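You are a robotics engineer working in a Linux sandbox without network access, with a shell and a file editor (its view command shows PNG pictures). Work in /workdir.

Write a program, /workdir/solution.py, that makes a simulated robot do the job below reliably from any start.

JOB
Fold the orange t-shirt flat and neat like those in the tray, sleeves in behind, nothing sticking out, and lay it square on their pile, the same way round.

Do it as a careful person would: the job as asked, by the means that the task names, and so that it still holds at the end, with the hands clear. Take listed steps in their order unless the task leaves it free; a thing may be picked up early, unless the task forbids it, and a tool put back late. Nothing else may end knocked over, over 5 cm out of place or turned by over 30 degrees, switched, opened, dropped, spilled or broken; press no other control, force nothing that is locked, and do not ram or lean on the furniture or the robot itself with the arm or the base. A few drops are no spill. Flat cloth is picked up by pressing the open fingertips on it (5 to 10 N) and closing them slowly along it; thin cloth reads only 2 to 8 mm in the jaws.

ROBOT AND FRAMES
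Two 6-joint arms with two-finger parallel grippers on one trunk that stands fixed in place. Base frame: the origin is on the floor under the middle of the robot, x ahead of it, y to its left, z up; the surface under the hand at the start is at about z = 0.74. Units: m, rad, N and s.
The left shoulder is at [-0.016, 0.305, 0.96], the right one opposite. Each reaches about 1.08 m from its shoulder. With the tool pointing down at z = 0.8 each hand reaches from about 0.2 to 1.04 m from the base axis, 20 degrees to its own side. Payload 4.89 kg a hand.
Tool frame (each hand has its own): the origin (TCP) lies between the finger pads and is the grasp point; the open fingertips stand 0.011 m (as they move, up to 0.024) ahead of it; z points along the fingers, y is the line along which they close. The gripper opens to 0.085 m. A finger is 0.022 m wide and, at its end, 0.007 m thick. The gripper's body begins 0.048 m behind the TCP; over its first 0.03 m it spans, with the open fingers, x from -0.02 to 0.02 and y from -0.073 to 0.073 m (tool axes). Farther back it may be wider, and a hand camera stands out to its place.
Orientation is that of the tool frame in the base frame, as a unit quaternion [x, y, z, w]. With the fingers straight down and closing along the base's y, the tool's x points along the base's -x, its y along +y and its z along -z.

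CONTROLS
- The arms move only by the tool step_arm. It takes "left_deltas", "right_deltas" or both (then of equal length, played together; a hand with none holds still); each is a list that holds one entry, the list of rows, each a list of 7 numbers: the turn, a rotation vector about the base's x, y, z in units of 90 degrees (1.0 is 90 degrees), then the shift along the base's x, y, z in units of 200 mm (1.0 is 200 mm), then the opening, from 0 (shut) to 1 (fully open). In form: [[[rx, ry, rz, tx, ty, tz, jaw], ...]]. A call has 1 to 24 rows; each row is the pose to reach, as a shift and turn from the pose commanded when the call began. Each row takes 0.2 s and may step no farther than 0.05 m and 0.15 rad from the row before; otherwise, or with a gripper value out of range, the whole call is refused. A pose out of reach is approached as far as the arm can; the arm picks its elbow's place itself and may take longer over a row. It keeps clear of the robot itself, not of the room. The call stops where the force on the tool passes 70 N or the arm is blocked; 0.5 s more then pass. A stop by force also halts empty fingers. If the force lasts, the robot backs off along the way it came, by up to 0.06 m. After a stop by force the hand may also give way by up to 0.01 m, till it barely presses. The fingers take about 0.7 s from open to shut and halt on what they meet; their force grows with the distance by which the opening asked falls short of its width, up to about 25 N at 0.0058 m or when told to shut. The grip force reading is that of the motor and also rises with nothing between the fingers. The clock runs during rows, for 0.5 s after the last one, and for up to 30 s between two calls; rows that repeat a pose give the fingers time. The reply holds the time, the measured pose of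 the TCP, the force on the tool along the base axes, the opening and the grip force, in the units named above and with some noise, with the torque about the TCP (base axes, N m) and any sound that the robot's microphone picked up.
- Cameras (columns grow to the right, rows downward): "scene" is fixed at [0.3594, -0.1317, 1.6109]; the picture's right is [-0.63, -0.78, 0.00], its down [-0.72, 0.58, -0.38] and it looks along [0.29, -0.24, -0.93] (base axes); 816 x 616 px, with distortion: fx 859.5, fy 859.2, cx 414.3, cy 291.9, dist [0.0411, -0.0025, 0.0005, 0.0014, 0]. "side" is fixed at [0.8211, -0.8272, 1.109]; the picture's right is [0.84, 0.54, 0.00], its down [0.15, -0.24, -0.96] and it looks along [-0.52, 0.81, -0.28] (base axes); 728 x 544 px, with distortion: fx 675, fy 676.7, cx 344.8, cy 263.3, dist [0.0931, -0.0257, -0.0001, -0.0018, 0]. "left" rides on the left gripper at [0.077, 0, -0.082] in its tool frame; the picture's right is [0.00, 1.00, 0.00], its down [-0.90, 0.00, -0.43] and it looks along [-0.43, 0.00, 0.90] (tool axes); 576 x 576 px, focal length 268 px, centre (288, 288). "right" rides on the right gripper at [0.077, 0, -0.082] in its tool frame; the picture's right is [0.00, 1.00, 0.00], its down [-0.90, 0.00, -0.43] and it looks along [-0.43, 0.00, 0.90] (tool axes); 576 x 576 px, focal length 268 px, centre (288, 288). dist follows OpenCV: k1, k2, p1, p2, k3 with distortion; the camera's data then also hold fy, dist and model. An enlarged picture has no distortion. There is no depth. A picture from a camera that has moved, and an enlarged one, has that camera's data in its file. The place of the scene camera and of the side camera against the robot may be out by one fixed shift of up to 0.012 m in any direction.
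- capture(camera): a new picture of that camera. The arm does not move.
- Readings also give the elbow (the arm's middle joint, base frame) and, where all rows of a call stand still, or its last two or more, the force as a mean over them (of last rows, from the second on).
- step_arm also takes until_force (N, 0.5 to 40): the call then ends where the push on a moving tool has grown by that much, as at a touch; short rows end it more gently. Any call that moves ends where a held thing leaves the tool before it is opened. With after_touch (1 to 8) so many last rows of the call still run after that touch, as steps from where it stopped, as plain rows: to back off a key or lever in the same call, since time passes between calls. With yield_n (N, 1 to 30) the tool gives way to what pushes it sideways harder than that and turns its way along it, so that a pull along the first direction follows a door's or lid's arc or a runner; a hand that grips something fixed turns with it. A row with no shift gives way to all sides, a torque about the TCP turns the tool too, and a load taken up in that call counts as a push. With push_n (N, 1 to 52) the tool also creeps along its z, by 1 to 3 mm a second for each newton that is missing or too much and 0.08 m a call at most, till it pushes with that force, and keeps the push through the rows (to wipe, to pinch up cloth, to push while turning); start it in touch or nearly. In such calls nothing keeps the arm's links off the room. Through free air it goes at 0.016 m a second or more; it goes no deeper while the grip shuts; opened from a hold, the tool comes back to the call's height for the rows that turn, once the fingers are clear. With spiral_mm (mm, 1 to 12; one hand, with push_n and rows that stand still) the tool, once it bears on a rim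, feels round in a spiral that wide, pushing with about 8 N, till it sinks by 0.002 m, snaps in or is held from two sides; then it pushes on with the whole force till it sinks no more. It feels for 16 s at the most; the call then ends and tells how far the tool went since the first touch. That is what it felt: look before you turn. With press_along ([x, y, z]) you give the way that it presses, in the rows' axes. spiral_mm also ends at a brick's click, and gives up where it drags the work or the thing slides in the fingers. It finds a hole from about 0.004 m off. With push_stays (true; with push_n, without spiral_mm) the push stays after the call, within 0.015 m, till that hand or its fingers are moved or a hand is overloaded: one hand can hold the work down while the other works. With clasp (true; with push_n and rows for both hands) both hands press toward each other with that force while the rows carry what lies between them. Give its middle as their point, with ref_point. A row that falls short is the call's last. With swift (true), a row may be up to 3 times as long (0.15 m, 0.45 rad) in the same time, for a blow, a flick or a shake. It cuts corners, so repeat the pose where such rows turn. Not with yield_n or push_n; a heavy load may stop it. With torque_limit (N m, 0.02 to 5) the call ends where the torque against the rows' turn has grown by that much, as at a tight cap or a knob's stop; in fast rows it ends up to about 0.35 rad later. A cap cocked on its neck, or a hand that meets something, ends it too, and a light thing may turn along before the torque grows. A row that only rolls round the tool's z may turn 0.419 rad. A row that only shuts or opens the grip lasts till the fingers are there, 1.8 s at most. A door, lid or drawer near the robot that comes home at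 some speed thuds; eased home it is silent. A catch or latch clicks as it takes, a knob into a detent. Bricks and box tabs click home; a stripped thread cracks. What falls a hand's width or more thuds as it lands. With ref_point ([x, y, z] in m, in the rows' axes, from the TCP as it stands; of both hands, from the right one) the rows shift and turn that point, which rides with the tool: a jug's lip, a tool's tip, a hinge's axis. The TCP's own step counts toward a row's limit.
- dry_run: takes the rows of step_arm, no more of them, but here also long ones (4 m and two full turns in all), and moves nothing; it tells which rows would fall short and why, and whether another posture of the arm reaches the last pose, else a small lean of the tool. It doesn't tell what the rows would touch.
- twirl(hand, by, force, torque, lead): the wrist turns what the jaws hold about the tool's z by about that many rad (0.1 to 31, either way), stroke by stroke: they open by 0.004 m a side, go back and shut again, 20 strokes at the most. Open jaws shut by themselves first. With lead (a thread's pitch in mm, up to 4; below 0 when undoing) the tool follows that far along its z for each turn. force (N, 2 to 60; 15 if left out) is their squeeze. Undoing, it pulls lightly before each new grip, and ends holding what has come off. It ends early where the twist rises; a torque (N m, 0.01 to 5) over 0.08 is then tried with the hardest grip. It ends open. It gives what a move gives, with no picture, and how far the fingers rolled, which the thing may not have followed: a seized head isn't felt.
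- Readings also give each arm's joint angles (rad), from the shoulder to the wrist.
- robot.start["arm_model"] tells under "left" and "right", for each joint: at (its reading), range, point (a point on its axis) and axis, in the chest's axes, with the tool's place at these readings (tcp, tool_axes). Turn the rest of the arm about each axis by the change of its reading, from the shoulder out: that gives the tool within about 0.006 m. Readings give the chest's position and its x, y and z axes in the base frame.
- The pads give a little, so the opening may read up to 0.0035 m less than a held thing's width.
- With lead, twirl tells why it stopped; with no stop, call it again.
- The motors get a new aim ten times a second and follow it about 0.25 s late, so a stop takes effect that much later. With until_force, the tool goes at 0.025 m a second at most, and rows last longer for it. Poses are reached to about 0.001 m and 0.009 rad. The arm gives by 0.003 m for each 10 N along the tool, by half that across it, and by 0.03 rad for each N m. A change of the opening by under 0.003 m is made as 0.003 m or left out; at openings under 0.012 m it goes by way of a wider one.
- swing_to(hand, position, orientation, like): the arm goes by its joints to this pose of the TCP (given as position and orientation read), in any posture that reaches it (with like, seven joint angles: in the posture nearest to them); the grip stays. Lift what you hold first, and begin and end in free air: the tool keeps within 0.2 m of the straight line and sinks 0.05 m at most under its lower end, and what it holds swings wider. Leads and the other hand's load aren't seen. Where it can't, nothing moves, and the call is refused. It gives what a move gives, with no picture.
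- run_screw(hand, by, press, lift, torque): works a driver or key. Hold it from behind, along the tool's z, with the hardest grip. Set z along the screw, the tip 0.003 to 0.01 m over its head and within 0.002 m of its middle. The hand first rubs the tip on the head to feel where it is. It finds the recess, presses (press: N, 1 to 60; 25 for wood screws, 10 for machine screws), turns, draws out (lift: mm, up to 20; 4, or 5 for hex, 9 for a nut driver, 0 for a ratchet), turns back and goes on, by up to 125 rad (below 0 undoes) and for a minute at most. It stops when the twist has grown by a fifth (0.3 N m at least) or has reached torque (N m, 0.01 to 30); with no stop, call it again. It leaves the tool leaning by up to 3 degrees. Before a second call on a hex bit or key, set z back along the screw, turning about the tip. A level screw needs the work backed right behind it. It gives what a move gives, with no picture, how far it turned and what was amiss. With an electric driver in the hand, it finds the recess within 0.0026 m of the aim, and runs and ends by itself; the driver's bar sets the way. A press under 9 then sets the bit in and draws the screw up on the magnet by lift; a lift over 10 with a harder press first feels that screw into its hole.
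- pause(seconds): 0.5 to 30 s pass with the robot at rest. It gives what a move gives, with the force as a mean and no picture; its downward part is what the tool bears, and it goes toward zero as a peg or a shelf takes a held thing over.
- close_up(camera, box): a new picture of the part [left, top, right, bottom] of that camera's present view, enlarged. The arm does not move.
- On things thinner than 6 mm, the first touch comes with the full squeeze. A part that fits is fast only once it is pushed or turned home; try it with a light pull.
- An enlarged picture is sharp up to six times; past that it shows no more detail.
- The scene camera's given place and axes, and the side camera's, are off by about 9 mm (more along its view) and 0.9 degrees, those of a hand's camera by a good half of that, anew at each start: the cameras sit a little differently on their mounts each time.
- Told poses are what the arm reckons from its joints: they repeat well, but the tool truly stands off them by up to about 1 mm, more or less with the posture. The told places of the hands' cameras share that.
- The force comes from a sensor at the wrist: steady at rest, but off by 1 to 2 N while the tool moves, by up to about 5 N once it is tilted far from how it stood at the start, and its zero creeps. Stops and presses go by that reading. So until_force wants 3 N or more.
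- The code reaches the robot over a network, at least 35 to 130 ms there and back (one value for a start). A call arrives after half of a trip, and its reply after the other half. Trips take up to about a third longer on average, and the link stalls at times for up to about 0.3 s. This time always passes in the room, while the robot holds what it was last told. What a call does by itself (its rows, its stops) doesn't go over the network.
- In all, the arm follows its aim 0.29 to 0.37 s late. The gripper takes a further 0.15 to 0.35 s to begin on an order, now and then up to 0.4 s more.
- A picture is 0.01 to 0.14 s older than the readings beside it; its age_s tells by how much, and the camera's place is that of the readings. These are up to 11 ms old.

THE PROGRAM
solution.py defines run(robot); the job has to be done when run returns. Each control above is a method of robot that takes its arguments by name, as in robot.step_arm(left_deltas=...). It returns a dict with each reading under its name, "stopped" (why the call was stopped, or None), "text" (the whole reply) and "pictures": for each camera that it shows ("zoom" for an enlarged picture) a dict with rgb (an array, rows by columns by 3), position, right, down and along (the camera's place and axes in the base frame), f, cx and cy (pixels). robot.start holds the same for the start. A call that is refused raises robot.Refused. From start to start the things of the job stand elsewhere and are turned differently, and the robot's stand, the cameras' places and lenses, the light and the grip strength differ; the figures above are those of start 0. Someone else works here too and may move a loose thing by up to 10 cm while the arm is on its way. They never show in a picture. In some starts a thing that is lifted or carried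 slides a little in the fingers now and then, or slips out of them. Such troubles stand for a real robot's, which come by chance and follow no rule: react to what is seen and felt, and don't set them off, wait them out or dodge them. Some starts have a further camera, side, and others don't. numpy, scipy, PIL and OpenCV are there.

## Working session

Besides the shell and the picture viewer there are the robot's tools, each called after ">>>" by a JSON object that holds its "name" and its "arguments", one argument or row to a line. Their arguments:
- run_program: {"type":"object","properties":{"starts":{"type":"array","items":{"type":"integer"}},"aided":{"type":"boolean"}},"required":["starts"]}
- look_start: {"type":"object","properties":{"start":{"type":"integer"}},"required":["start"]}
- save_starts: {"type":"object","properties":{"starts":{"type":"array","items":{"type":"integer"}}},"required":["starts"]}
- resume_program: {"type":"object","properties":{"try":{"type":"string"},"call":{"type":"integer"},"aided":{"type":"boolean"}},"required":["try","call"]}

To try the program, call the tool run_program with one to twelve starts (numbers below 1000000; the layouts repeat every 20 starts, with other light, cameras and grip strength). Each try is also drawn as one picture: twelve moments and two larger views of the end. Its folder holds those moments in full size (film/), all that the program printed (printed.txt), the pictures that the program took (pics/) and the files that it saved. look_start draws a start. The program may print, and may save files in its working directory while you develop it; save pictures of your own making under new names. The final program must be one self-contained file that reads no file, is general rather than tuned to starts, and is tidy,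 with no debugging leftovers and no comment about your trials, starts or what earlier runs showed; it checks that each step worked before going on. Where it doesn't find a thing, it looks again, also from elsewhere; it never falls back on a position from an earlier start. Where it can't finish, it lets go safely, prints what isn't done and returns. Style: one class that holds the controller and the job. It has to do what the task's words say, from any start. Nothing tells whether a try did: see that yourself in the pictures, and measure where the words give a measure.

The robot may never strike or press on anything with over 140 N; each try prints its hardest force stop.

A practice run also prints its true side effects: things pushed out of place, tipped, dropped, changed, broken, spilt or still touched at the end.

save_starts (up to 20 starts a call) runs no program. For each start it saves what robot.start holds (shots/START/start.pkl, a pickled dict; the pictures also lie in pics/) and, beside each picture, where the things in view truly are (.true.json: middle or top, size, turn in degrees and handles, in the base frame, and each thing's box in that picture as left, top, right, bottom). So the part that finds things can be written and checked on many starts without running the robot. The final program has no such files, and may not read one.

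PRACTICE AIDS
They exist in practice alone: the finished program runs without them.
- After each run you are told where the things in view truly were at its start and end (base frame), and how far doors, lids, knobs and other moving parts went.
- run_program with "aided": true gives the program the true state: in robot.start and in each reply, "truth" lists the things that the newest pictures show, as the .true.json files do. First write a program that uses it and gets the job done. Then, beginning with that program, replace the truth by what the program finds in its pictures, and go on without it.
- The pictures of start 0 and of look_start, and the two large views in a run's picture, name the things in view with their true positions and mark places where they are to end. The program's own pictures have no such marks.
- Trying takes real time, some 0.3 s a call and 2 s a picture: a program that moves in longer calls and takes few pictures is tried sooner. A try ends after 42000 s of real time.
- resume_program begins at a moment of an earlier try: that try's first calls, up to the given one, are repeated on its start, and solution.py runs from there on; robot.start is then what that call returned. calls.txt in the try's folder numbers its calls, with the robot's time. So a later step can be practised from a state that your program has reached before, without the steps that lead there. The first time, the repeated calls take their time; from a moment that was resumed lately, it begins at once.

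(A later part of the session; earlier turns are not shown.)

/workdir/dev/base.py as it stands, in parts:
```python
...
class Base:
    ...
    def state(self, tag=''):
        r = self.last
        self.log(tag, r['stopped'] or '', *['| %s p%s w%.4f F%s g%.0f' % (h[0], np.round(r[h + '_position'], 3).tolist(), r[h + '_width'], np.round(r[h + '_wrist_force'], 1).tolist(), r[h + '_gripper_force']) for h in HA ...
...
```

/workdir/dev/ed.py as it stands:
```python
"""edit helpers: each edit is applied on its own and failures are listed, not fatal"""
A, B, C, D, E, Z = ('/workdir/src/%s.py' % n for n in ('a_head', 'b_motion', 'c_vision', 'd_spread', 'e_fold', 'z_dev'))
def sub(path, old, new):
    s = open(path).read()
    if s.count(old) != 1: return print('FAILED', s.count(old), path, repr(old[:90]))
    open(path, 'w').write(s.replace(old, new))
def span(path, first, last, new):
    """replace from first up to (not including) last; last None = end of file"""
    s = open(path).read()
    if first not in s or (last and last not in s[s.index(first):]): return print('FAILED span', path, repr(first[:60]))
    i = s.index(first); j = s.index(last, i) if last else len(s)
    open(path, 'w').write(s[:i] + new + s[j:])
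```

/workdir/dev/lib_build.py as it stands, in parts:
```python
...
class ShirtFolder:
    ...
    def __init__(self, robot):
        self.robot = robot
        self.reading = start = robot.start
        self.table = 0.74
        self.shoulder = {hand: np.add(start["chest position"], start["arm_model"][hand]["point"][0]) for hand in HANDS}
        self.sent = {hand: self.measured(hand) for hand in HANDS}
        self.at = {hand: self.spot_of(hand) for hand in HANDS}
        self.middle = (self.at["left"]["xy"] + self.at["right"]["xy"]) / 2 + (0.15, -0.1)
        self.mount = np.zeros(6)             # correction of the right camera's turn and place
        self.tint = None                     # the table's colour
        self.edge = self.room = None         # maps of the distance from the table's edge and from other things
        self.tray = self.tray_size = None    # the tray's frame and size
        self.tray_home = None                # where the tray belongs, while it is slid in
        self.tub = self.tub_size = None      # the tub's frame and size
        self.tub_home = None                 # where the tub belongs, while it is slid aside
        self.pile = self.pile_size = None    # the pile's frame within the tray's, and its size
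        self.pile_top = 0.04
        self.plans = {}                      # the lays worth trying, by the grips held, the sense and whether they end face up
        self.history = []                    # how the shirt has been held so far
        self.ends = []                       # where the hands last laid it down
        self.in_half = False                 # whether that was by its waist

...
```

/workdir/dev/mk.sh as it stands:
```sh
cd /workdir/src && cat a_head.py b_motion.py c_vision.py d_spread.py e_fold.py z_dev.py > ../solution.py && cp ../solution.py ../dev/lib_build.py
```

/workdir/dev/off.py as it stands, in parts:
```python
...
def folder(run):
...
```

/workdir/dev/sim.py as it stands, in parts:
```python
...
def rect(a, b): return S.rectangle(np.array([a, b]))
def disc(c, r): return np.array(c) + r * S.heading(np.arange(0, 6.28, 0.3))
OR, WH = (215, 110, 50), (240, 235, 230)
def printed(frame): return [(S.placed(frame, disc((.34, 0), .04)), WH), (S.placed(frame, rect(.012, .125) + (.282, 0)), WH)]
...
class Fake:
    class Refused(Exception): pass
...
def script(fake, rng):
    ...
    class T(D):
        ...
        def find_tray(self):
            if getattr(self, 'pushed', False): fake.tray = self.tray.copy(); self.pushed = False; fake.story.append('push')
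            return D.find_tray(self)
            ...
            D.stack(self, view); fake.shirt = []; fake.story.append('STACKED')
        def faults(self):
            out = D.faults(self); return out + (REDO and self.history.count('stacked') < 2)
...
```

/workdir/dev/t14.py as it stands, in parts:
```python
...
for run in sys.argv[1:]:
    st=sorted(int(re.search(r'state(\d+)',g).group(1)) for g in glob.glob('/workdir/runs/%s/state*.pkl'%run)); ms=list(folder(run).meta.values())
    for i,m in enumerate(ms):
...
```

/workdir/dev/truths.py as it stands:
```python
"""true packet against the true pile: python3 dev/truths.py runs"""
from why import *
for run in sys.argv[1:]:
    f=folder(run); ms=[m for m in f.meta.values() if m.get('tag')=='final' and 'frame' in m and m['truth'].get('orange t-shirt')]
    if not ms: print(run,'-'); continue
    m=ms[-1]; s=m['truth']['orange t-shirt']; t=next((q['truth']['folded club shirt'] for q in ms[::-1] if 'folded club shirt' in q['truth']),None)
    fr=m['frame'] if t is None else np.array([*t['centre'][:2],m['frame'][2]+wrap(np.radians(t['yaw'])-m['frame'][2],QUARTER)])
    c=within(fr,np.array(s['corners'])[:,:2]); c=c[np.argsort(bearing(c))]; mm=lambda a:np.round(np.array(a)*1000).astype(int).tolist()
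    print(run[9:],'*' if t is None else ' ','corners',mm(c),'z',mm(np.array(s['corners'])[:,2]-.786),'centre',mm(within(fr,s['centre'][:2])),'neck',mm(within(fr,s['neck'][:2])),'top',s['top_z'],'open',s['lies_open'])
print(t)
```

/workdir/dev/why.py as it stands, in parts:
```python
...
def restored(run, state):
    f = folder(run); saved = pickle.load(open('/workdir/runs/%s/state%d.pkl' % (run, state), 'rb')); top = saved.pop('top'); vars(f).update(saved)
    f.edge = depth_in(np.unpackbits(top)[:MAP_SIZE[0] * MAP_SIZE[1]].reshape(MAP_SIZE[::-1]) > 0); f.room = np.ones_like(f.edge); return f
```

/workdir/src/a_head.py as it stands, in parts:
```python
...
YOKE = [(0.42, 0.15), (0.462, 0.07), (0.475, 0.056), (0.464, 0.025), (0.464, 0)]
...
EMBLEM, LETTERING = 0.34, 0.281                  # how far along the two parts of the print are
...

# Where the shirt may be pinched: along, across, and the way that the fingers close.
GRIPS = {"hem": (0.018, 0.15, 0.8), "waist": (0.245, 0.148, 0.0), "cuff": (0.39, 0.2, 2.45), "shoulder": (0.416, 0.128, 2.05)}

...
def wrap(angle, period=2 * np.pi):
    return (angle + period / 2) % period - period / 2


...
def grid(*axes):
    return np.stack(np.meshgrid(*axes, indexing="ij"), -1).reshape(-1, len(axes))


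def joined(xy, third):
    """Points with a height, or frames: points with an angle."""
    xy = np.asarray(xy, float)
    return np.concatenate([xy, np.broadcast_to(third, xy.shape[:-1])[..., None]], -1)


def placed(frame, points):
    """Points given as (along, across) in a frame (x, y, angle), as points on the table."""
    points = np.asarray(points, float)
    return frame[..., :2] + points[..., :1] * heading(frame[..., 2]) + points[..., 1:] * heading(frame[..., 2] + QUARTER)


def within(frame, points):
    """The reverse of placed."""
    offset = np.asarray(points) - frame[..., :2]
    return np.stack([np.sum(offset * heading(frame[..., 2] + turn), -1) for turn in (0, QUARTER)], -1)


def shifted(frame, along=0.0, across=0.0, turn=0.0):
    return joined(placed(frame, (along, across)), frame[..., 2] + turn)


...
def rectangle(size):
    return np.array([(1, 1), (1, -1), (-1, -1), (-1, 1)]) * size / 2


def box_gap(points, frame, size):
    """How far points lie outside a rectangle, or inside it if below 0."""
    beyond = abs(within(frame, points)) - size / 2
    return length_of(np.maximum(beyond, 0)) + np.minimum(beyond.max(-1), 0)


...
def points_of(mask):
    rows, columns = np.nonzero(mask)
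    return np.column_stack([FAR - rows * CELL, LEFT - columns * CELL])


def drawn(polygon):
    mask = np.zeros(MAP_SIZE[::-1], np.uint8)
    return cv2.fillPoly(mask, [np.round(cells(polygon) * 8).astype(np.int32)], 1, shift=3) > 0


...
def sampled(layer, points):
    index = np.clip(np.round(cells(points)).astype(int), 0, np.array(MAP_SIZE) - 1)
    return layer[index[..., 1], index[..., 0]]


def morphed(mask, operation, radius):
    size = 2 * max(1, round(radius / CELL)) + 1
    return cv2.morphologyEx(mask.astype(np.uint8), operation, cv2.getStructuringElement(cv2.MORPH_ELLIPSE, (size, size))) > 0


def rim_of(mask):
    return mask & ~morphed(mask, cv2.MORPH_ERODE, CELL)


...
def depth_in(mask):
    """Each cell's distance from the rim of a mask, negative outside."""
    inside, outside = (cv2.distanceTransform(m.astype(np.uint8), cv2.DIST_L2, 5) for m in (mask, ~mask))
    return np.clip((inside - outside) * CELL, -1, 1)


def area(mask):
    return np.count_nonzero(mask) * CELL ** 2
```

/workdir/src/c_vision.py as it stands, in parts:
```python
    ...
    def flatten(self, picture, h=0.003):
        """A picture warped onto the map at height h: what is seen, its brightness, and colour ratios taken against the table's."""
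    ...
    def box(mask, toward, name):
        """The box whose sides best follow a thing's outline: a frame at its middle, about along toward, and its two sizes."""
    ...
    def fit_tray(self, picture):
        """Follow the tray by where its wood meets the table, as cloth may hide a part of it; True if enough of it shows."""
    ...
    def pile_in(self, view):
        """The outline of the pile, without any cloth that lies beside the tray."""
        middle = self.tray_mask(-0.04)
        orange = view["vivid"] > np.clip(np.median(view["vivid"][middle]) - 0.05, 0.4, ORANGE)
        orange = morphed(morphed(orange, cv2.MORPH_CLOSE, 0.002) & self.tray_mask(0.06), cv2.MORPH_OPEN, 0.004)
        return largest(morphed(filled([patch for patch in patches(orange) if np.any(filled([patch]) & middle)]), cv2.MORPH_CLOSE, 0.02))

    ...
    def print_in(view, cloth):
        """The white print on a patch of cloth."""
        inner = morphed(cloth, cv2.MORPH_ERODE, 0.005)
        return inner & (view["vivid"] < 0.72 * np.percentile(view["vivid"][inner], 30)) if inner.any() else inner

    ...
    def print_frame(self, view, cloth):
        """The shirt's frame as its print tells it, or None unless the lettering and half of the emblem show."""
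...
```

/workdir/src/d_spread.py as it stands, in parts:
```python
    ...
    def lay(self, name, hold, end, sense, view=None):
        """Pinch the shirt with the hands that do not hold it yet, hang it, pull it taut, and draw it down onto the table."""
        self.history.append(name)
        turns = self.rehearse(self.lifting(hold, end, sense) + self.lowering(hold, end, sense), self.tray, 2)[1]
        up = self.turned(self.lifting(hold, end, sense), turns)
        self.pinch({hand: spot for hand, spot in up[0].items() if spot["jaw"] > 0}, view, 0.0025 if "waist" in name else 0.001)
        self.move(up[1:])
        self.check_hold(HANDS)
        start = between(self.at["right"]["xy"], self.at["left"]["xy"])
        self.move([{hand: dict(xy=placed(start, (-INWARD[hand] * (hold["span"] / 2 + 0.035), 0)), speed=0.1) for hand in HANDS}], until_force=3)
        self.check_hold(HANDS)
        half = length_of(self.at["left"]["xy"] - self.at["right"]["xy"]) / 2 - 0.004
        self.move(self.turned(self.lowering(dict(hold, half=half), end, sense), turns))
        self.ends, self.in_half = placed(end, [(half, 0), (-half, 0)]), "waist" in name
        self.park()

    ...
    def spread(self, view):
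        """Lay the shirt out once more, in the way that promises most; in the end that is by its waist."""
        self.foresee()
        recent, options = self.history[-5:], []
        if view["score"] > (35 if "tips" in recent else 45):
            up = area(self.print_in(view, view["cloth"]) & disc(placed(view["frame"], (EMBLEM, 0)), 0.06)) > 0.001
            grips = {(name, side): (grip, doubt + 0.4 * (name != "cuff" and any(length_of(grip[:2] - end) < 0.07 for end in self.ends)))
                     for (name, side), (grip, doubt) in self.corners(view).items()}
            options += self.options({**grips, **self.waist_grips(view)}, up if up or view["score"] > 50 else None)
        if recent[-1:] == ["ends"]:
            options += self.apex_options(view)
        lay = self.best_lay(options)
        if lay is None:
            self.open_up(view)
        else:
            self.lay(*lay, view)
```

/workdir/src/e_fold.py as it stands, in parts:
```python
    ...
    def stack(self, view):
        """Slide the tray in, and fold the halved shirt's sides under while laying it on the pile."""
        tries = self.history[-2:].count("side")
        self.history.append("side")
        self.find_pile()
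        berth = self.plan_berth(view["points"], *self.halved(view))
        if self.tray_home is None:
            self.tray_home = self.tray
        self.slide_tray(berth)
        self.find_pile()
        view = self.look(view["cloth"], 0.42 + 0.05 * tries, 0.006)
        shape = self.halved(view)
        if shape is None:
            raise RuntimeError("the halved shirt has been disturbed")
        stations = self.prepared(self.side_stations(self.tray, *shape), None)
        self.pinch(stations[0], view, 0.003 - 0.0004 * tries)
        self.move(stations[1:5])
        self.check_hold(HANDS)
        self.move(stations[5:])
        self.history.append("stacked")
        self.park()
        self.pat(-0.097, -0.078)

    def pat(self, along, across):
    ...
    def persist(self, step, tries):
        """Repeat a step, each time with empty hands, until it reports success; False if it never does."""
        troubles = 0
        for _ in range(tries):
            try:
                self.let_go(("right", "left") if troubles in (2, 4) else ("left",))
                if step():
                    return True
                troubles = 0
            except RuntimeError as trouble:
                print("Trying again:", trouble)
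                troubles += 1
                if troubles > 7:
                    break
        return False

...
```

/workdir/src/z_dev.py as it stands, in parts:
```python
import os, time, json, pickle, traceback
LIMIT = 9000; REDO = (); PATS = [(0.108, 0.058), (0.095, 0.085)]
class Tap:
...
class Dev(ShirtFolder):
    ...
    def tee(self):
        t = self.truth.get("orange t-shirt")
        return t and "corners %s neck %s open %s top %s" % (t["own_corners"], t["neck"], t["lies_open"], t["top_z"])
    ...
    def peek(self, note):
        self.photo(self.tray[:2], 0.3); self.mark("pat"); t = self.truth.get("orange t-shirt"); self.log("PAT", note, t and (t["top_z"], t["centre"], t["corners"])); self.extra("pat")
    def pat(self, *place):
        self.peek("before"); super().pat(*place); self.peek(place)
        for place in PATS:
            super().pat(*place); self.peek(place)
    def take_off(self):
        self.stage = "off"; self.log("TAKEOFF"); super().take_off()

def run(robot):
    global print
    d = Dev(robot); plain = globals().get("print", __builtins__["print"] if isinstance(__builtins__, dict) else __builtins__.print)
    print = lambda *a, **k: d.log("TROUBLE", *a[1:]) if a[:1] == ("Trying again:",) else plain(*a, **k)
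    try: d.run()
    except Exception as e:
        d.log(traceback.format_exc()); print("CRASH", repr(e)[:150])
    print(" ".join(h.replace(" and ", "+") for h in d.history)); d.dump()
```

```bash
cd /workdir; R=$(ls runs | grep ^039); PYTHONPATH=dev:$PYTHONPATH python3 dev/halves.py $R | cut -c1-110; PYTHONPATH=dev:$PYTHONPATH python3 dev/truths.py $R | cut -c1-200; for r in $R; do echo "$r $(grep -h -o 'NEAT \[[^]]*\]' runs/$r/log.txt | tr '\n' ' ') pats $(grep ' PAT ' runs/$r/log.txt | sed -E 's/.*\((0\.[0-9]+), \[.*/\1/' | tr '\n' ' ')"; done; grep TROUBLE runs/039*/log.txt | cut -c15-150; python3 dev/finals.py view/a.png $R
```

```text
460 68 OK  slope -0.05 std 0.0005 mid 0.241 len 0.242 sides [-0.185  0.187] edge [0.03 0.04] hem [[224, 171], 
462 73 OK  slope -0.03 std 0.0006 mid 0.244 len 0.242 sides [-0.179  0.181] edge [0.19 0.04] hem [[240, 177], 
462 151 OK  slope 0.01 std 0.0006 mid 0.241 len 0.244 sides [-0.182  0.182] edge [0.21 0.02] hem [[235, 169], 
463 66 OK  slope 0.00 std 0.0006 mid 0.244 len 0.238 sides [-0.185  0.211] edge [0.12 0.01] hem [[239, 167], [
465 73 OK  slope 0.01 std 0.0007 mid 0.232 len 0.252 sides [-0.177  0.183] edge [0.08 0.03] hem [[217, 182], [
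468 87 OK  slope -0.02 std 0.0014 mid 0.232 len 0.254 sides [-0.179  0.184] edge [0.08 0.05] hem [[215, 181], 
470 59 OK  slope -0.00 std 0.0004 mid 0.244 len 0.244 sides [-0.18   0.185] edge [0.13 0.02] hem [[224, 166], 
473 66 OK  slope 0.00 std 0.0009 mid 0.237 len 0.245 sides [-0.182  0.18 ] edge [0.06 0.06] hem [[206, 181], [
474 59 OK  slope -0.01 std 0.0010 mid 0.242 len 0.247 sides [-0.184  0.18 ] edge [0.05 0.15] hem [[230, 175], 
475 59 OK  slope 0.02 std 0.0005 mid 0.248 len 0.237 sides [-0.189  0.189] edge [0.23 0.02] hem [[190, 163], [
477 80 OK  slope -0.00 std 0.0005 mid 0.242 len 0.248 sides [-0.183  0.184] edge [0.15 0.03] hem [[220, 161], 
039_start479 66 no print
479 96 rej slope 0.06 std 0.0008 mid 0.256 len 0.251 sides [-0.194  0.189] edge [0.05 0.06] hem [[182, 133], [
479 170 OK  slope 0.02 std 0.0007 mid 0.242 len 0.243 sides [-0.185  0.183] edge [0.03 0.02] hem [[229, 173], 
479 193 OK  slope -0.01 std 0.0003 mid 0.248 len 0.248 sides [-0.178  0.189] edge [0.05 0.03] hem [[185, 168],
460   corners [[-122, -101], [113, -92], [121, 95], [-112, 97]] z [11, 3, 29, 27] centre [-7, -4] neck [112, -2] top 0.822 open 0.29
462   corners [[-99, -102], [128, -90], [127, 90], [-115, 90]] z [9, 11, 13, 21] centre [3, -3] neck [127, -1] top 0.822 open 0.27
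463   corners [[-101, -92], [132, -82], [129, 107], [-116, 95]] z [1, 7, 23, 22] centre [0, 4] neck [116, 9] top 0.822 open 0.28
465   corners [[-117, -105], [110, -95], [109, 97], [-122, 95]] z [5, 11, 23, 15] centre [-8, -4] neck [126, 4] top 0.821 open 0.28
468   corners [[-87, -115], [101, -106], [111, 100], [-117, 91]] z [11, 15, 16, 7] centre [-7, -5] neck [122, 0] top 0.837 open 0.27
470   corners [[-132, -100], [106, -102], [125, 83], [-116, 96]] z [7, 14, 18, 23] centre [-16, -6] neck [105, -8] top 0.821 open 0.28
039_start472 -
473   corners [[-106, -103], [106, -100], [100, 100], [-122, 89]] z [11, 21, 25, 6] centre [-13, -2] neck [106, -10] top 0.827 open 0.27
474   corners [[-116, -106], [121, -97], [122, 88], [-123, 94]] z [3, 13, 21, 30] centre [-11, -5] neck [112, 1] top 0.823 open 0.29
475   corners [[-111, -94], [115, -95], [119, 88], [-113, 85]] z [2, 0, 21, 12] centre [-2, -3] neck [109, -16] top 0.822 open 0.26
477   corners [[-100, -96], [120, -84], [118, 106], [-116, 101]] z [10, 14, 19, 12] centre [-4, 4] neck [123, 18] top 0.829 open 0.28
479   corners [[-112, -94], [124, -104], [134, 85], [-117, 89]] z [-8, 25, 28, -5] centre [-6, -6] neck [111, 5] top 0.827 open 0.29
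{'name': 'folded club shirt', 'centre': [0.574, -0.864, 0.776], 'size': [0.215, 0.244, 0.021], 'yaw': -95.0, 'tilt': 0, 'foot_top_z': [0.766, 0.786]}
039_start460 NEAT [0.07 0.21 0.34 0.18 0.4  0.41]  pats 0.834 0.822 0.822 0.822 
039_start462 NEAT [0.5  0.33 0.45 0.27 0.77 0.58]  pats 0.836 0.822 0.822 0.822 
039_start463 NEAT [0.33 0.11 0.4  0.   0.54 0.31]  pats 0.836 0.822 0.822 0.822 
039_start465 NEAT [0.23 0.27 0.35 0.2  0.53 0.24]  pats 0.835 0.826 0.821 0.821 
039_start468 NEAT [0.13 0.17 0.4  0.25 0.45 0.54]  pats 0.84 0.837 0.837 0.837 
039_start470 NEAT [0.   0.23 0.11 0.06 0.43 0.44]  pats 0.834 0.821 0.821 0.821 
039_start472  pats 
039_start473 NEAT [0.21 0.07 0.05 0.25 0.45 0.7 ]  pats 0.839 0.827 0.827 0.827 
039_start474 NEAT [0.23 0.43 0.08 0.2  0.3  0.2 ]  pats 0.832 0.827 0.823 0.823 
039_start475 NEAT [0.22 0.08 0.02 0.16 0.45 0.37]  pats 0.832 0.822 0.822 0.822 
039_start477 NEAT [0.33 0.47 0.33 0.34 0.5  0.39]  pats 0.848 0.829 0.829 0.829 
039_start479 NEAT [0.25 0.33 0.22 0.16 0.33 0.33]  pats 0.835 0.827 0.827 0.827 
462/log.txt:[ 476.4  2203] TROUBLE the left hand holds too little cloth
472/log.txt:[ 172.5   744] TROUBLE the left hand holds too little cloth
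479/log.txt:[ 365.4  1780] TROUBLE the left hand holds too little cloth
479/log.txt:[1207.4  5390] TROUBLE an arm fell short of its aim
```

View /workdir/view/a.png

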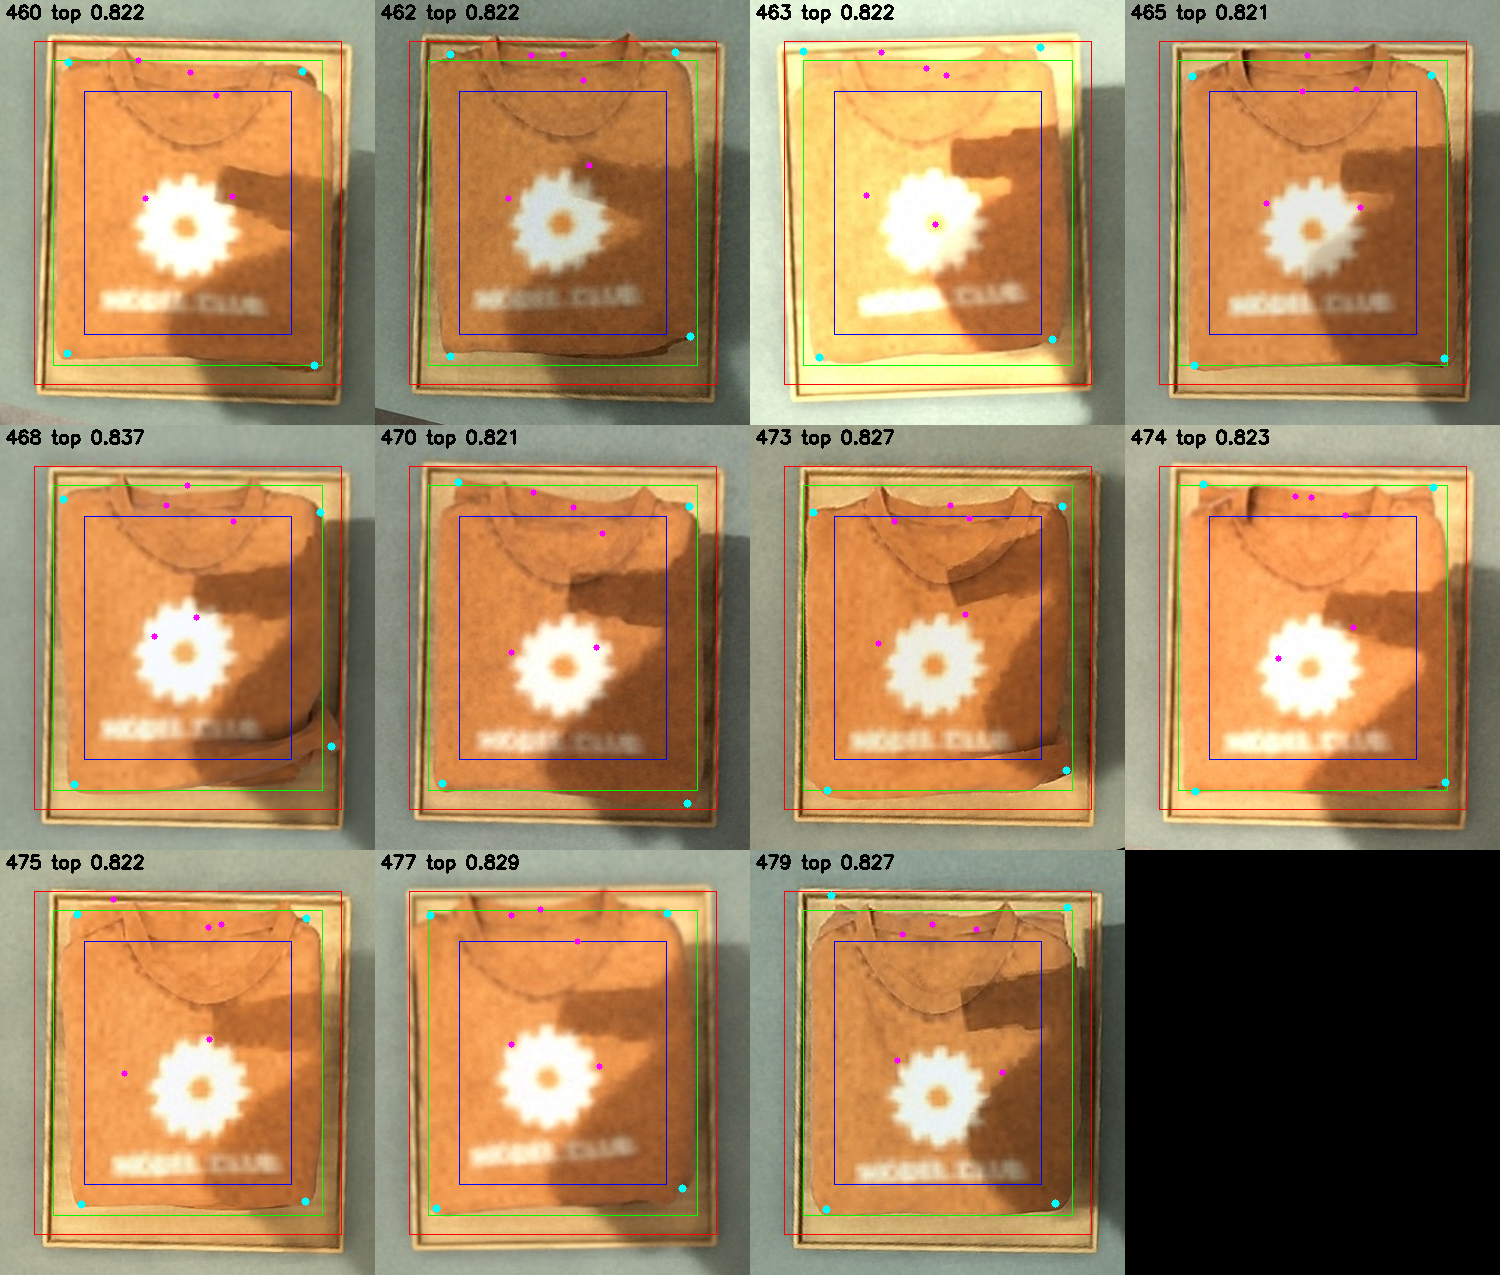

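```bash
cd /workdir && grep -B7 -A1 "TROUBLE" runs/039_start479/log.txt | tail -n 10 | cut -c1-260; echo; grep -B4 "TROUBLE" runs/039_start462/log.txt | cut -c1-220; echo; grep -B4 "TROUBLE" runs/039_start472/log.txt | cut -c1-220; for r in runs/039_start*; do tail -n 1 $r/log.txt | cut -c1-14; done | tr '\n' ' '; ls -l --time-style=full-iso runs/039_start479/log.txt runs/039_start479/p001.jpg | cut -c20-
```

```text
--
[1190.2  5208]   #552 left_de,swift rows 7 dt 2.4  | l [0.449, -0.183, 0.924] w0.0389 F[0.1, 0.8, 1.2]
[1191.3  5209]   #553 left_de,right_d rows 2 dt 1.1  | l [0.449, -0.183, 0.874] w0.0389 F[-0.2, 0.7, 1.6] | r [0.728, -0.241, 0.874] w0.0380 F[-0.3, 0.5, -0.1]
[1196.3  5219]   #554 left_de,right_d,until_f rows 6 dt 5.0  | l [0.449, -0.183, 0.767] w0.0389 F[0.0, 0.2, 1.5] | r [0.727, -0.241, 0.767] w0.0380 F[-0.3, 0.4, 0.1]
[1199.2  5255]   #555 left_de,right_d,push_n,press_a rows 11 dt 2.9  | l [0.45, -0.183, 0.766] w0.0040 F[0.5, 1.9, 8.4] | r [0.729, -0.241, 0.766] w0.0057 F[0.0, -0.2, 9.6]
[1202.9  5316]   #556 left_de,right_d,swift rows 15 dt 3.7  | l [0.747, -0.182, 1.029] w0.0036 F[-0.5, 0.2, 0.8] | r [0.533, -0.367, 1.029] w0.0036 F[0.2, 0.5, -0.9]
[1204.4  5338]   #557 left_de,right_d,until_f rows 3 dt 1.5 stopped in row 2 (left hand): the force on the tool changed by as much as was asked; the commanded pose now li | l [0.755, -0.173, 1.029] w0.0036 F[-2.5, -1.3, 1.4] | r [0.525, -0.374, 1.029] w0.0036 
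[1207.4  5390]   #558 left_de,right_d rows 21 dt 3.0  SHORT:time: 1207.4 left_position: [0.5869, 0.0244, 0.7792] left_orientation: [0.91, 0.331, 0.091, 0.232] left_wrist_force: [-2.0, -0.5, 1.9] left_moment: [0.08, -0.04, -0.01] left_width: 0.0036 left_gripper
[1207.4  5390] TROUBLE an arm fell short of its aim
[1209.7  5412]   #559 left_de,right_d rows 8 dt 2.3  | l [0.587, 0.025, 0.922] w0.0389 F[-1.2, 0.5, 1.5] | r [0.361, -0.172, 0.921] w0.0389 F[-1.4, -0.6, -2.0]

[ 467.5  2140]   #244 left_de,swift rows 7 dt 2.3  | l [0.816, -0.046, 0.924] w0.0424 F[0.2, -0.9, -0.3]
[ 468.6  2140]   #245 left_de,right_d rows 2 dt 1.1  | l [0.818, -0.046, 0.875] w0.0424 F[0.0, -0.5, 0.0] | r [0.734, -0.204, 0.877] w0.0424 F[0.7, 0.1, 0.5]
[ 473.5  2155]   #246 left_de,right_d,until_f rows 6 dt 4.9  | l [0.819, -0.046, 0.773] w0.0424 F[-0.1, 0.1, -0.2] | r [0.735, -0.204, 0.772] w0.0424 F[0.4, -0.4, 1.1]
[ 476.4  2203]   #247 left_de,right_d,push_n,press_a rows 11 dt 2.9  | l [0.82, -0.047, 0.769] w0.0028 F[-1.8, -1.1, 8.3] | r [0.734, -0.204, 0.77] w0.0060 F[-1.0, 0.0, 8.1]
[ 476.4  2203] TROUBLE the left hand holds too little cloth

[ 161.8   592]   #95 right_d,until_f rows 6 dt 5.0  | r [0.438, -0.382, 0.765] w0.0384 F[-0.6, 0.2, 3.8]
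[ 164.8   638]   #96 right_d,push_n,press_a rows 11 dt 3.0  | r [0.438, -0.383, 0.766] w0.0036 F[-2.2, -0.6, 19.3]
[ 169.1   698]   #97 left_de,right_d,swift rows 13 dt 4.3  | l [0.895, -0.025, 1.146] w0.0032 F[-0.8, 0.2, 0.1] | r [0.83, -0.46, 1.153] w0.0036 F[0.2, 0.7, -0.6]
[ 172.5   744]   #98 left_de,right_d,until_f rows 5 dt 3.4 stopped in row 4 (right hand): the force on the tool changed by as much as was asked; the commanded pose now l | l [0.906, 0.032, 1.146] w0.0000 F[-1.1, 0.5, 0.5
[ 172.5   744] TROUBLE the left hand holds too little cloth
[ 590.9  2691] [1112.1  4356] [ 538.1  2449] [ 583.0  2513] [ 667.7  3010] [ 486.6  2089]  [ 560.1  2348] [ 510.5  2298] [ 488.1  2159] [ 639.7  2748] [1575.5  6611] agent  86676 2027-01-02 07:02:31.893526569 +0000 runs/039_start479/log.txt
agent 102084 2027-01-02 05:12:23.801970882 +0000 runs/039_start479/p001.jpg
```

```bash
cd /workdir && cat > dev/t17.py <<'EOF'
"""crease measures on the verdict pictures"""
from why import *
import glob,re
rows=[]
for run in sys.argv[1:]:
    st=sorted(int(re.search(r'state(\d+)',g).group(1)) for g in glob.glob('/workdir/runs/%s/state*.pkl'%run)); ms=list(folder(run).meta.values())
    for i,m in enumerate(ms):
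        if m.get('tag')=='final' and m['cam']=='right' and ms[i-1].get('tag')!='final':
            f=restored(run,max(s for s in st if s<m['call'])); f.at['right']['jaw']=1
            v=next(x for x in ms[i+2:] if x['cam']=='right'); f.tray=v['tray']; f.fit_tray(f.pic(v['n'])); pile=shifted(f.tray,*f.pile); out=[]
            for pic in (v,m):
                view=f.flatten(f.pic(pic['n']),f.pile_top+.018); cloth=f.pile_in(view); box,size=f.box(cloth,pile[2],'s')
                light=cv2.GaussianBlur(view['light'],(0,0),0.8); dip=cv2.morphologyEx(light,cv2.MORPH_BLACKHAT,cv2.getStructuringElement(cv2.MORPH_ELLIPSE,(7,7)))
                zone=morphed(cloth,cv2.MORPH_ERODE,0.006)&~morphed(f.print_in(view,cloth),cv2.MORPH_DILATE,0.008)&drawn(placed(shifted(box,-.075),rectangle(np.array([.15,.3]))))
                corners=placed(box,rectangle(size)); cut=-sampled(depth_in(cloth),corners)
                out.append((np.median(dip[zone]),[round(area(zone&(dip>t))*1e4,1) for t in (.04,.06,.1)],np.round(cut*1000).astype(int).tolist(),dip,zone,box))
            s=m['truth']['orange t-shirt']; dip,zone,box=out[1][3:]
            sq=placed(box,grid(np.arange(.0,-.14,-.001),np.arange(.125,-.125,-.001)).reshape(140,250,2)); im=np.clip(sampled(dip*zone,sq)*2000,0,255).astype(np.uint8)
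            cv2.putText(im,'%s %.3f'%(run[9:],s['top_z']),(3,14),0,.45,255,1); rows.append((s['top_z'],run[9:],[o[:3] for o in out],im))
rows.sort(key=lambda r:-r[0])
for t,r,o,_ in rows: print(r,t,*['med %.3f %s cut %s |'%x for x in o])
ims=[r[3] for r in rows]
while len(ims)%6: ims.append(ims[0]*0)
cv2.imwrite('view/a.png',np.vstack([np.hstack(ims[i:i+6]) for i in range(0,len(ims),6)]))
EOF
PYTHONPATH=dev:$PYTHONPATH python3 dev/t17.py $(ls runs | grep '^03[789]')
```

```text
468 0.837 med 0.003 [np.float64(8.7), np.float64(5.4), np.float64(3.7)] cut [7, 14, 22, 6] | med 0.005 [np.float64(8.3), np.float64(4.6), np.float64(3.6)] cut [6, 13, 23, 4] |
435 0.831 med 0.004 [np.float64(2.3), np.float64(0.6), np.float64(0.1)] cut [9, 8, 18, 3] | med 0.006 [np.float64(3.7), np.float64(0.3), np.float64(0.0)] cut [12, 8, 16, 3] |
451 0.831 med 0.005 [np.float64(4.8), np.float64(2.5), np.float64(1.6)] cut [10, 12, 18, 4] | med 0.005 [np.float64(5.6), np.float64(2.8), np.float64(1.3)] cut [7, 9, 18, 3] |
454 0.83 med 0.007 [np.float64(6.9), np.float64(1.0), np.float64(0.1)] cut [14, 17, 4, 7] | med 0.007 [np.float64(6.5), np.float64(1.7), np.float64(0.2)] cut [11, 16, 7, 6] |
477 0.829 med 0.004 [np.float64(3.6), np.float64(0.5), np.float64(0.0)] cut [13, 18, 14, 4] | med 0.006 [np.float64(5.7), np.float64(0.6), np.float64(0.0)] cut [11, 18, 16, 4] |
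447 0.828 med 0.007 [np.float64(4.6), np.float64(0.9), np.float64(0.0)] cut [15, 10, 14, 2] | med 0.006 [np.float64(5.3), np.float64(0.8), np.float64(0.0)] cut [18, 11, 14, 4] |
453 0.827 med 0.008 [np.float64(8.3), np.float64(1.4), np.float64(0.0)] cut [14, 11, 6, 6] | med 0.007 [np.float64(8.0), np.float64(0.8), np.float64(0.0)] cut [12, 11, 6, 12] |
473 0.827 med 0.008 [np.float64(8.5), np.float64(3.6), np.float64(1.9)] cut [10, 8, 14, 10] | med 0.007 [np.float64(9.0), np.float64(4.0), np.float64(2.4)] cut [9, 7, 13, 11] |
479 0.827 med 0.006 [np.float64(4.8), np.float64(0.2), np.float64(0.0)] cut [11, 13, 11, 6] | med 0.009 [np.float64(6.5), np.float64(0.9), np.float64(0.0)] cut [13, 9, 10, 6] |
427 0.826 med 0.008 [np.float64(2.9), np.float64(0.0), np.float64(0.0)] cut [13, 18, 17, 6] | med 0.005 [np.float64(3.4), np.float64(0.2), np.float64(0.0)] cut [13, 18, 16, 7] |
447 0.825 med 0.005 [np.float64(2.0), np.float64(0.0), np.float64(0.0)] cut [13, 17, 12, 3] | med 0.005 [np.float64(5.0), np.float64(0.5), np.float64(0.0)] cut [11, 16, 13, 4] |
422 0.824 med 0.006 [np.float64(6.1), np.float64(1.0), np.float64(0.0)] cut [11, 18, 7, 9] | med 0.009 [np.float64(9.5), np.float64(1.4), np.float64(0.1)] cut [8, 14, 8, 8] |
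424 0.823 med 0.008 [np.float64(3.6), np.float64(0.2), np.float64(0.0)] cut [4, 8, 14, 6] | med 0.006 [np.float64(4.7), np.float64(0.4), np.float64(0.0)] cut [4, 8, 13, 6] |
430 0.823 med 0.004 [np.float64(5.3), np.float64(0.5), np.float64(0.0)] cut [8, 16, 2, 11] | med 0.007 [np.float64(7.4), np.float64(1.1), np.float64(0.0)] cut [8, 16, 2, 11] |
443 0.823 med 0.005 [np.float64(5.3), np.float64(0.7), np.float64(0.0)] cut [20, 20, 10, 3] | med 0.009 [np.float64(8.8), np.float64(1.0), np.float64(0.0)] cut [19, 20, 13, 2] |
451 0.823 med 0.004 [np.float64(3.5), np.float64(0.4), np.float64(0.0)] cut [12, 23, 6, 6] | med 0.006 [np.float64(3.9), np.float64(0.2), np.float64(0.0)] cut [12, 24, 6, 6] |
458 0.823 med 0.008 [np.float64(7.2), np.float64(0.9), np.float64(0.0)] cut [4, 17, 10, 9] | med 0.011 [np.float64(9.4), np.float64(1.6), np.float64(0.0)] cut [4, 14, 11, 8] |
474 0.823 med 0.005 [np.float64(2.6), np.float64(0.3), np.float64(0.0)] cut [14, 16, 7, 4] | med 0.005 [np.float64(5.2), np.float64(0.9), np.float64(0.0)] cut [14, 16, 4, 3] |
437 0.822 med 0.006 [np.float64(6.5), np.float64(0.5), np.float64(0.0)] cut [15, 17, -4, 13] | med 0.009 [np.float64(9.0), np.float64(1.2), np.float64(0.0)] cut [14, 17, -2, 13] |
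444 0.822 med 0.009 [np.float64(10.0), np.float64(2.5), np.float64(0.0)] cut [7, 22, 18, 4] | med 0.006 [np.float64(6.2), np.float64(1.6), np.float64(0.0)] cut [7, 21, 16, 4] |
460 0.822 med 0.006 [np.float64(6.7), np.float64(0.6), np.float64(0.0)] cut [8, 18, 4, 4] | med 0.007 [np.float64(7.8), np.float64(1.1), np.float64(0.1)] cut [8, 18, 2, 4] |
462 0.822 med 0.007 [np.float64(10.3), np.float64(3.3), np.float64(0.3)] cut [10, 16, 14, 10] | med 0.009 [np.float64(9.3), np.float64(1.9), np.float64(0.2)] cut [11, 17, 13, 9] |
463 0.822 med 0.004 [np.float64(2.0), np.float64(0.1), np.float64(0.0)] cut [8, 16, 13, 10] | med 0.008 [np.float64(7.8), np.float64(1.7), np.float64(0.4)] cut [8, 15, 13, 6] |
475 0.822 med 0.006 [np.float64(4.3), np.float64(0.2), np.float64(0.0)] cut [10, 17, 11, 9] | med 0.008 [np.float64(6.0), np.float64(0.6), np.float64(0.0)] cut [8, 17, 12, 8] |
458 0.821 med 0.008 [np.float64(8.1), np.float64(1.2), np.float64(0.2)] cut [9, 13, 4, 7] | med 0.010 [np.float64(9.4), np.float64(1.3), np.float64(0.1)] cut [8, 11, 2, 7] |
465 0.821 med 0.007 [np.float64(6.0), np.float64(0.4), np.float64(0.0)] cut [17, 23, 3, 4] | med 0.010 [np.float64(8.1), np.float64(0.6), np.float64(0.0)] cut [18, 22, 6, 3] |
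470 0.821 med 0.007 [np.float64(6.3), np.float64(0.6), np.float64(0.0)] cut [12, 16, -2, 6] | med 0.010 [np.float64(8.3), np.float64(1.4), np.float64(0.0)] cut [12, 16, -2, 4] |
420 0.82 med 0.007 [np.float64(7.2), np.float64(0.7), np.float64(0.0)] cut [9, 17, 12, 8] | med 0.008 [np.float64(7.9), np.float64(1.0), np.float64(0.1)] cut [8, 16, 13, 6] |
441 0.82 med 0.007 [np.float64(10.3), np.float64(2.3), np.float64(0.0)] cut [11, 14, 4, 6] | med 0.009 [np.float64(12.4), np.float64(2.6), np.float64(0.1)] cut [11, 14, 2, 4] |
444 0.82 med 0.007 [np.float64(9.8), np.float64(2.4), np.float64(0.1)] cut [9, 14, 13, 10] | med 0.005 [np.float64(10.1), np.float64(2.4), np.float64(0.1)] cut [10, 12, 10, 10] |
445 0.82 med 0.006 [np.float64(4.4), np.float64(0.4), np.float64(0.0)] cut [8, 17, 6, 7] | med 0.009 [np.float64(7.2), np.float64(1.2), np.float64(0.0)] cut [9, 19, 8, 7] |
449 0.82 med 0.005 [np.float64(5.4), np.float64(0.3), np.float64(0.0)] cut [8, 14, 2, 7] | med 0.007 [np.float64(6.5), np.float64(0.4), np.float64(0.0)] cut [8, 15, 2, 7] |
439 0.819 med 0.005 [np.float64(4.4), np.float64(0.9), np.float64(0.0)] cut [6, 17, 10, 8] | med 0.007 [np.float64(5.9), np.float64(1.1), np.float64(0.0)] cut [7, 17, 7, 7] |
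446 0.819 med 0.007 [np.float64(4.8), np.float64(0.2), np.float64(0.0)] cut [10, 14, 11, 6] | med 0.009 [np.float64(7.4), np.float64(0.8), np.float64(0.0)] cut [8, 13, 10, 3] |
431 0.818 med 0.006 [np.float64(3.8), np.float64(0.6), np.float64(0.0)] cut [19, 12, 7, 7] | med 0.008 [np.float64(6.1), np.float64(0.5), np.float64(0.0)] cut [18, 12, 6, 8] |
432 0.818 med 0.007 [np.float64(3.6), np.float64(0.1), np.float64(0.0)] cut [13, 20, 6, 8] | med 0.007 [np.float64(5.0), np.float64(0.7), np.float64(0.0)] cut [11, 20, 6, 8] |
428 0.817 med 0.003 [np.float64(3.0), np.float64(0.2), np.float64(0.0)] cut [10, 16, 2, 6] | med 0.008 [np.float64(6.4), np.float64(0.6), np.float64(0.0)] cut [10, 16, 2, 8] |
456 0.816 med 0.008 [np.float64(8.8), np.float64(1.6), np.float64(0.0)] cut [12, 15, 7, 4] | med 0.008 [np.float64(11.6), np.float64(2.4), np.float64(0.0)] cut [12, 16, 7, 4] |
```

```bash
cd /workdir && grep -a "^558\|^ *558" runs/039_start479/calls.txt | cut -c1-400; PYTHONPATH=dev:$PYTHONPATH python3 - <<'EOF'
from ed import *
sub(D, "        self.history.append(name)\n        turns =", "        self.history.append(name)\n        self.ends = []\n        turns =")
sub(D, 'if recent[-1:] == ["ends"]:', 'if recent[-1:] == ["ends"] and len(self.ends):')
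sub(B, "self.ends = []                       # where the hands last laid it down", "self.ends = []                       # where the hands laid it down, if the last lay got that far")
sub(B, "self.in_half = False                 # whether that was by its waist", "self.in_half = False                 # whether it was last laid down by its waist")
sub(E, "        self.pat(-0.097, -0.078)\n", "        for place in PATS:\n            self.pat(*place)\n")
sub(A, "\n# Where the shirt may be pinched:", "PATS = [(-0.097, -0.078), (0.108, 0.058)]        # from the pile's middle: the corner and the collar's tip that folding leaves standing\n\n# Where the shirt may be pinched:")
span(E, "    def faults(self):", "    def take_off(self):", '''    def creases(self, view, cloth, zone):
        """The area of narrow dark lines in a zone of some cloth, away from its rim and its print."""
        plain = morphed(cloth, cv2.MORPH_ERODE, 0.006) & ~morphed(self.print_in(view, cloth), cv2.MORPH_DILATE, 0.008)
        light, brush = cv2.GaussianBlur(view["light"], (0, 0), 0.8), cv2.getStructuringElement(cv2.MORPH_ELLIPSE, (7, 7))
        return area(plain & zone & (cv2.morphologyEx(light, cv2.MORPH_BLACKHAT, brush) > 0.1))

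    def faults(self):
        """How far the shirt on the pile is off, as shares of what is allowed: turn, collar, place, overhang, loose ends, creases.

        A thin shadow can pass for a crease, so creases alone never count as a whole share.
        """
        view = self.flatten(self.find_tray(), self.pile_top + 0.018)
        pile, cloth = shifted(self.tray, *self.pile), self.pile_in(view)
        shirt = self.print_frame(view, cloth)
        if shirt is None:
            return np.array([np.inf])
        outline, (packet, size) = points_of(rim_of(cloth)), self.box(cloth, pile[2], "shirt")
        collar, place = within(packet, placed(shirt, YOKE[-1]))[1], within(pile, placed(shirt, (EMBLEM + 0.02, 0)))
        overhang, loose = box_gap(outline, pile, self.pile_size).max(), box_gap(outline, packet, size).max()
        creases = self.creases(view, cloth, drawn(placed(shifted(packet, -size[0] / 2), rectangle(size * (1, 1.3)))))
        return abs(np.array([wrap(shirt[2] - pile[2]) / 0.14, collar / 0.017, *(place / 0.025), overhang / 0.035, loose / 0.015,
                             min(0.95, creases / 1.25e-4)]))

''')
sub(E, "            except RuntimeError as trouble:\n", "            except Exception as trouble:\n")
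sub(Z, "; PATS = [(0.108, 0.058), (0.095, 0.085)]", "")
sub(Z, """        self.peek("before"); super().pat(*place); self.peek(place)
        for place in PATS:
            super().pat(*place); self.peek(place)
""", """        super().pat(*place); self.peek(place)
""")
sub(Z, 'd.log("TROUBLE", *a[1:]) if', 'd.log("TROUBLE", *a[1:], "" if type(a[1]) is RuntimeError else "BUG " + traceback.format_exc()) if')
EOF
sh dev/mk.sh
cat > dev/fuzz.py <<'EOF'
"""the fake with random stops, empty grips, refusals and odd shirt shapes; reports errors other than RuntimeError"""
from sim import *
import builtins
class Rough(Fake):
    def step_arm(self, **kw):
        r = self.rng.random()
        if self.s['time'] > self.limit: raise KeyboardInterrupt
        if r < 0.004: raise self.Refused('refused')
        if r < 0.02:
            for k in kw:
                if 'deltas' in k: kw[k] = [kw[k][0][:1 + self.rng.integers(len(kw[k][0]))]]
        out = Fake.step_arm(self, **kw); held = [h for h in S.HANDS if out[h + '_width'] < 0.01]
        if r < 0.014: out['stopped'] = 'the held thing left the tool'
        elif r < 0.02: out['left hand out of reach'] = 1
        elif r < 0.07 and held: out[self.rng.choice(held) + '_width'] = 0.0
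        if r < 0.07 and held and self.dev.history and self.rng.random() < 0.6:
            c = self.rng.choice([self.dev.middle + self.rng.normal(0, .15, 2), self.tray[:2] + self.rng.normal(0, .12, 2)], p=[.8, .2]); fr = S.joined(c, self.rng.random() * 6.3)
            shape = [rect(.6, .02), rect(.1, .1), rect(.3, .3), rect(.45, .012 + .1 * self.rng.random()), disc((0, 0), .12)][self.rng.integers(5)]
            self.shirt = [(S.placed(fr, shape), OR)] + (printed(S.shifted(fr, -.33)) if self.rng.random() < .4 else [])
        return out
import sim; sim.REDO = 5
D0 = S.Dev
for k in map(int, sys.argv[1:]):
    os.makedirs(f'/tmp/f_start{k}', exist_ok=True); os.chdir(f'/tmp/f_start{k}'); t = time.time()
    f = Rough(k % 20); f.rng = np.random.default_rng(k); f.limit = 700; f.story = []; f.frame, f.up = np.array([.5, -.3, 0]), True
    S.Dev = D0; S.Dev = script(f, np.random.default_rng(k)); said = []; S.print = lambda *a, **kw: builtins.print(*a, **kw) if kw else said.append(a[0])
    try: S.run(f)
    except KeyboardInterrupt: pass
    log = open('log.txt').read(); tr = [l.split('TROUBLE')[1].strip()[:28] for l in log.split('\n') if 'TROUBLE' in l]
    print(k, 't %.0f cpu %.0f' % (f.s['time'], time.time() - t), 'steps', len(f.dev.history), 'troubles', len(tr), sorted(set(tr)), [s for s in said if 'Not' in s or 'CRASH' in s], flush=True)
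    for bug in set(b.split('\n[')[0] for b in log.split('BUG ')[1:]): print(bug[-700:], flush=True)
EOF
(cd dev; timeout 540 python3 fuzz.py 1000 1002 1004 1006 1008 1010 1012 > /tmp/a.txt 2>&1 & timeout 540 python3 fuzz.py 1001 1003 1005 1007 1009 1011 1013 > /tmp/b.txt 2>&1; wait); cat /tmp/a.txt /tmp/b.txt | cut -c1-400
```

```text
558 1207.4 s step_arm
1000 t 701 cpu 123 steps 18 troubles 8 ['a move was refused: refused', 'a move was stopped: the held', 'an arm fell short of its aim', 'the left hand holds too litt'] []
1002 t 308 cpu 32 steps 3 troubles 12 ['a move was refused: refused', 'a move was stopped: the held', 'an arm fell short of its aim', 'the left hand holds too litt', 'the shirt was not found on t'] ['Not done: the shirt does not lie neatly folded on the pile.']
1004 t 700 cpu 172 steps 17 troubles 16 ['a move was refused: refused', 'a move was stopped: the held', 'loop BUG Traceback (most rec', 'the left hand holds too litt', 'the right hand holds too lit'] ['Not done: the shirt does not lie neatly folded on the pile.']
Traceback (most recent call last):
  File "/workdir/solution.py", line 1386, in persist
    if step():
       ~~~~^^
  File "/workdir/solution.py", line 1471, in advance
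    return super().advance()
           ~~~~~~~~~~~~~~~^^
  File "/workdir/solution.py", line 1358, in advance
    self.spread(view)
    ~~~~~~~~~~~^^^^^^
  File "/workdir/solution.py", line 1052, in spread
    self.open_up(view)
    ~~~~~~~~~~~~^^^^^^
  File "/workdir/dev/sim.py", line 124, in open_up
    if self.history.count("tips") > 1 + REDO: raise SystemError("loop")
                                              ^^^^^^^^^^^^^^^^^^^^^^^^^
SystemError: loop

1006 t 202 cpu 18 steps 1 troubles 8 ['a move was stopped: the held', 'the left hand holds too litt', 'the shirt was not found on t'] ['Not done: the shirt does not lie neatly folded on the pile.']
1008 t 701 cpu 131 steps 18 troubles 6 ['a move was refused: refused', 'a move was stopped: the held', 'an arm fell short of its aim', 'the left hand holds too litt'] []
1001 t 472 cpu 87 steps 11 troubles 8 ['a move was refused: refused', 'a move was stopped: the held', 'an arm fell short of its aim', 'the left hand holds too litt', 'the right hand holds too lit'] ['Not done: the shirt does not lie neatly folded on the pile.']
1003 t 705 cpu 126 steps 19 troubles 7 ['a move was refused: refused', 'a move was stopped: the held', 'an arm fell short of its aim', 'the left hand holds too litt', 'the right hand holds too lit'] []
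1005 t 701 cpu 126 steps 20 troubles 3 ['a move was stopped: the held', 'the left hand holds too litt', 'the right hand holds too lit'] []
1007 t 700 cpu 108 steps 17 troubles 5 ['a move was refused: refused', 'a move was stopped: the held', 'an arm fell short of its aim', 'the left hand holds too litt'] []
```

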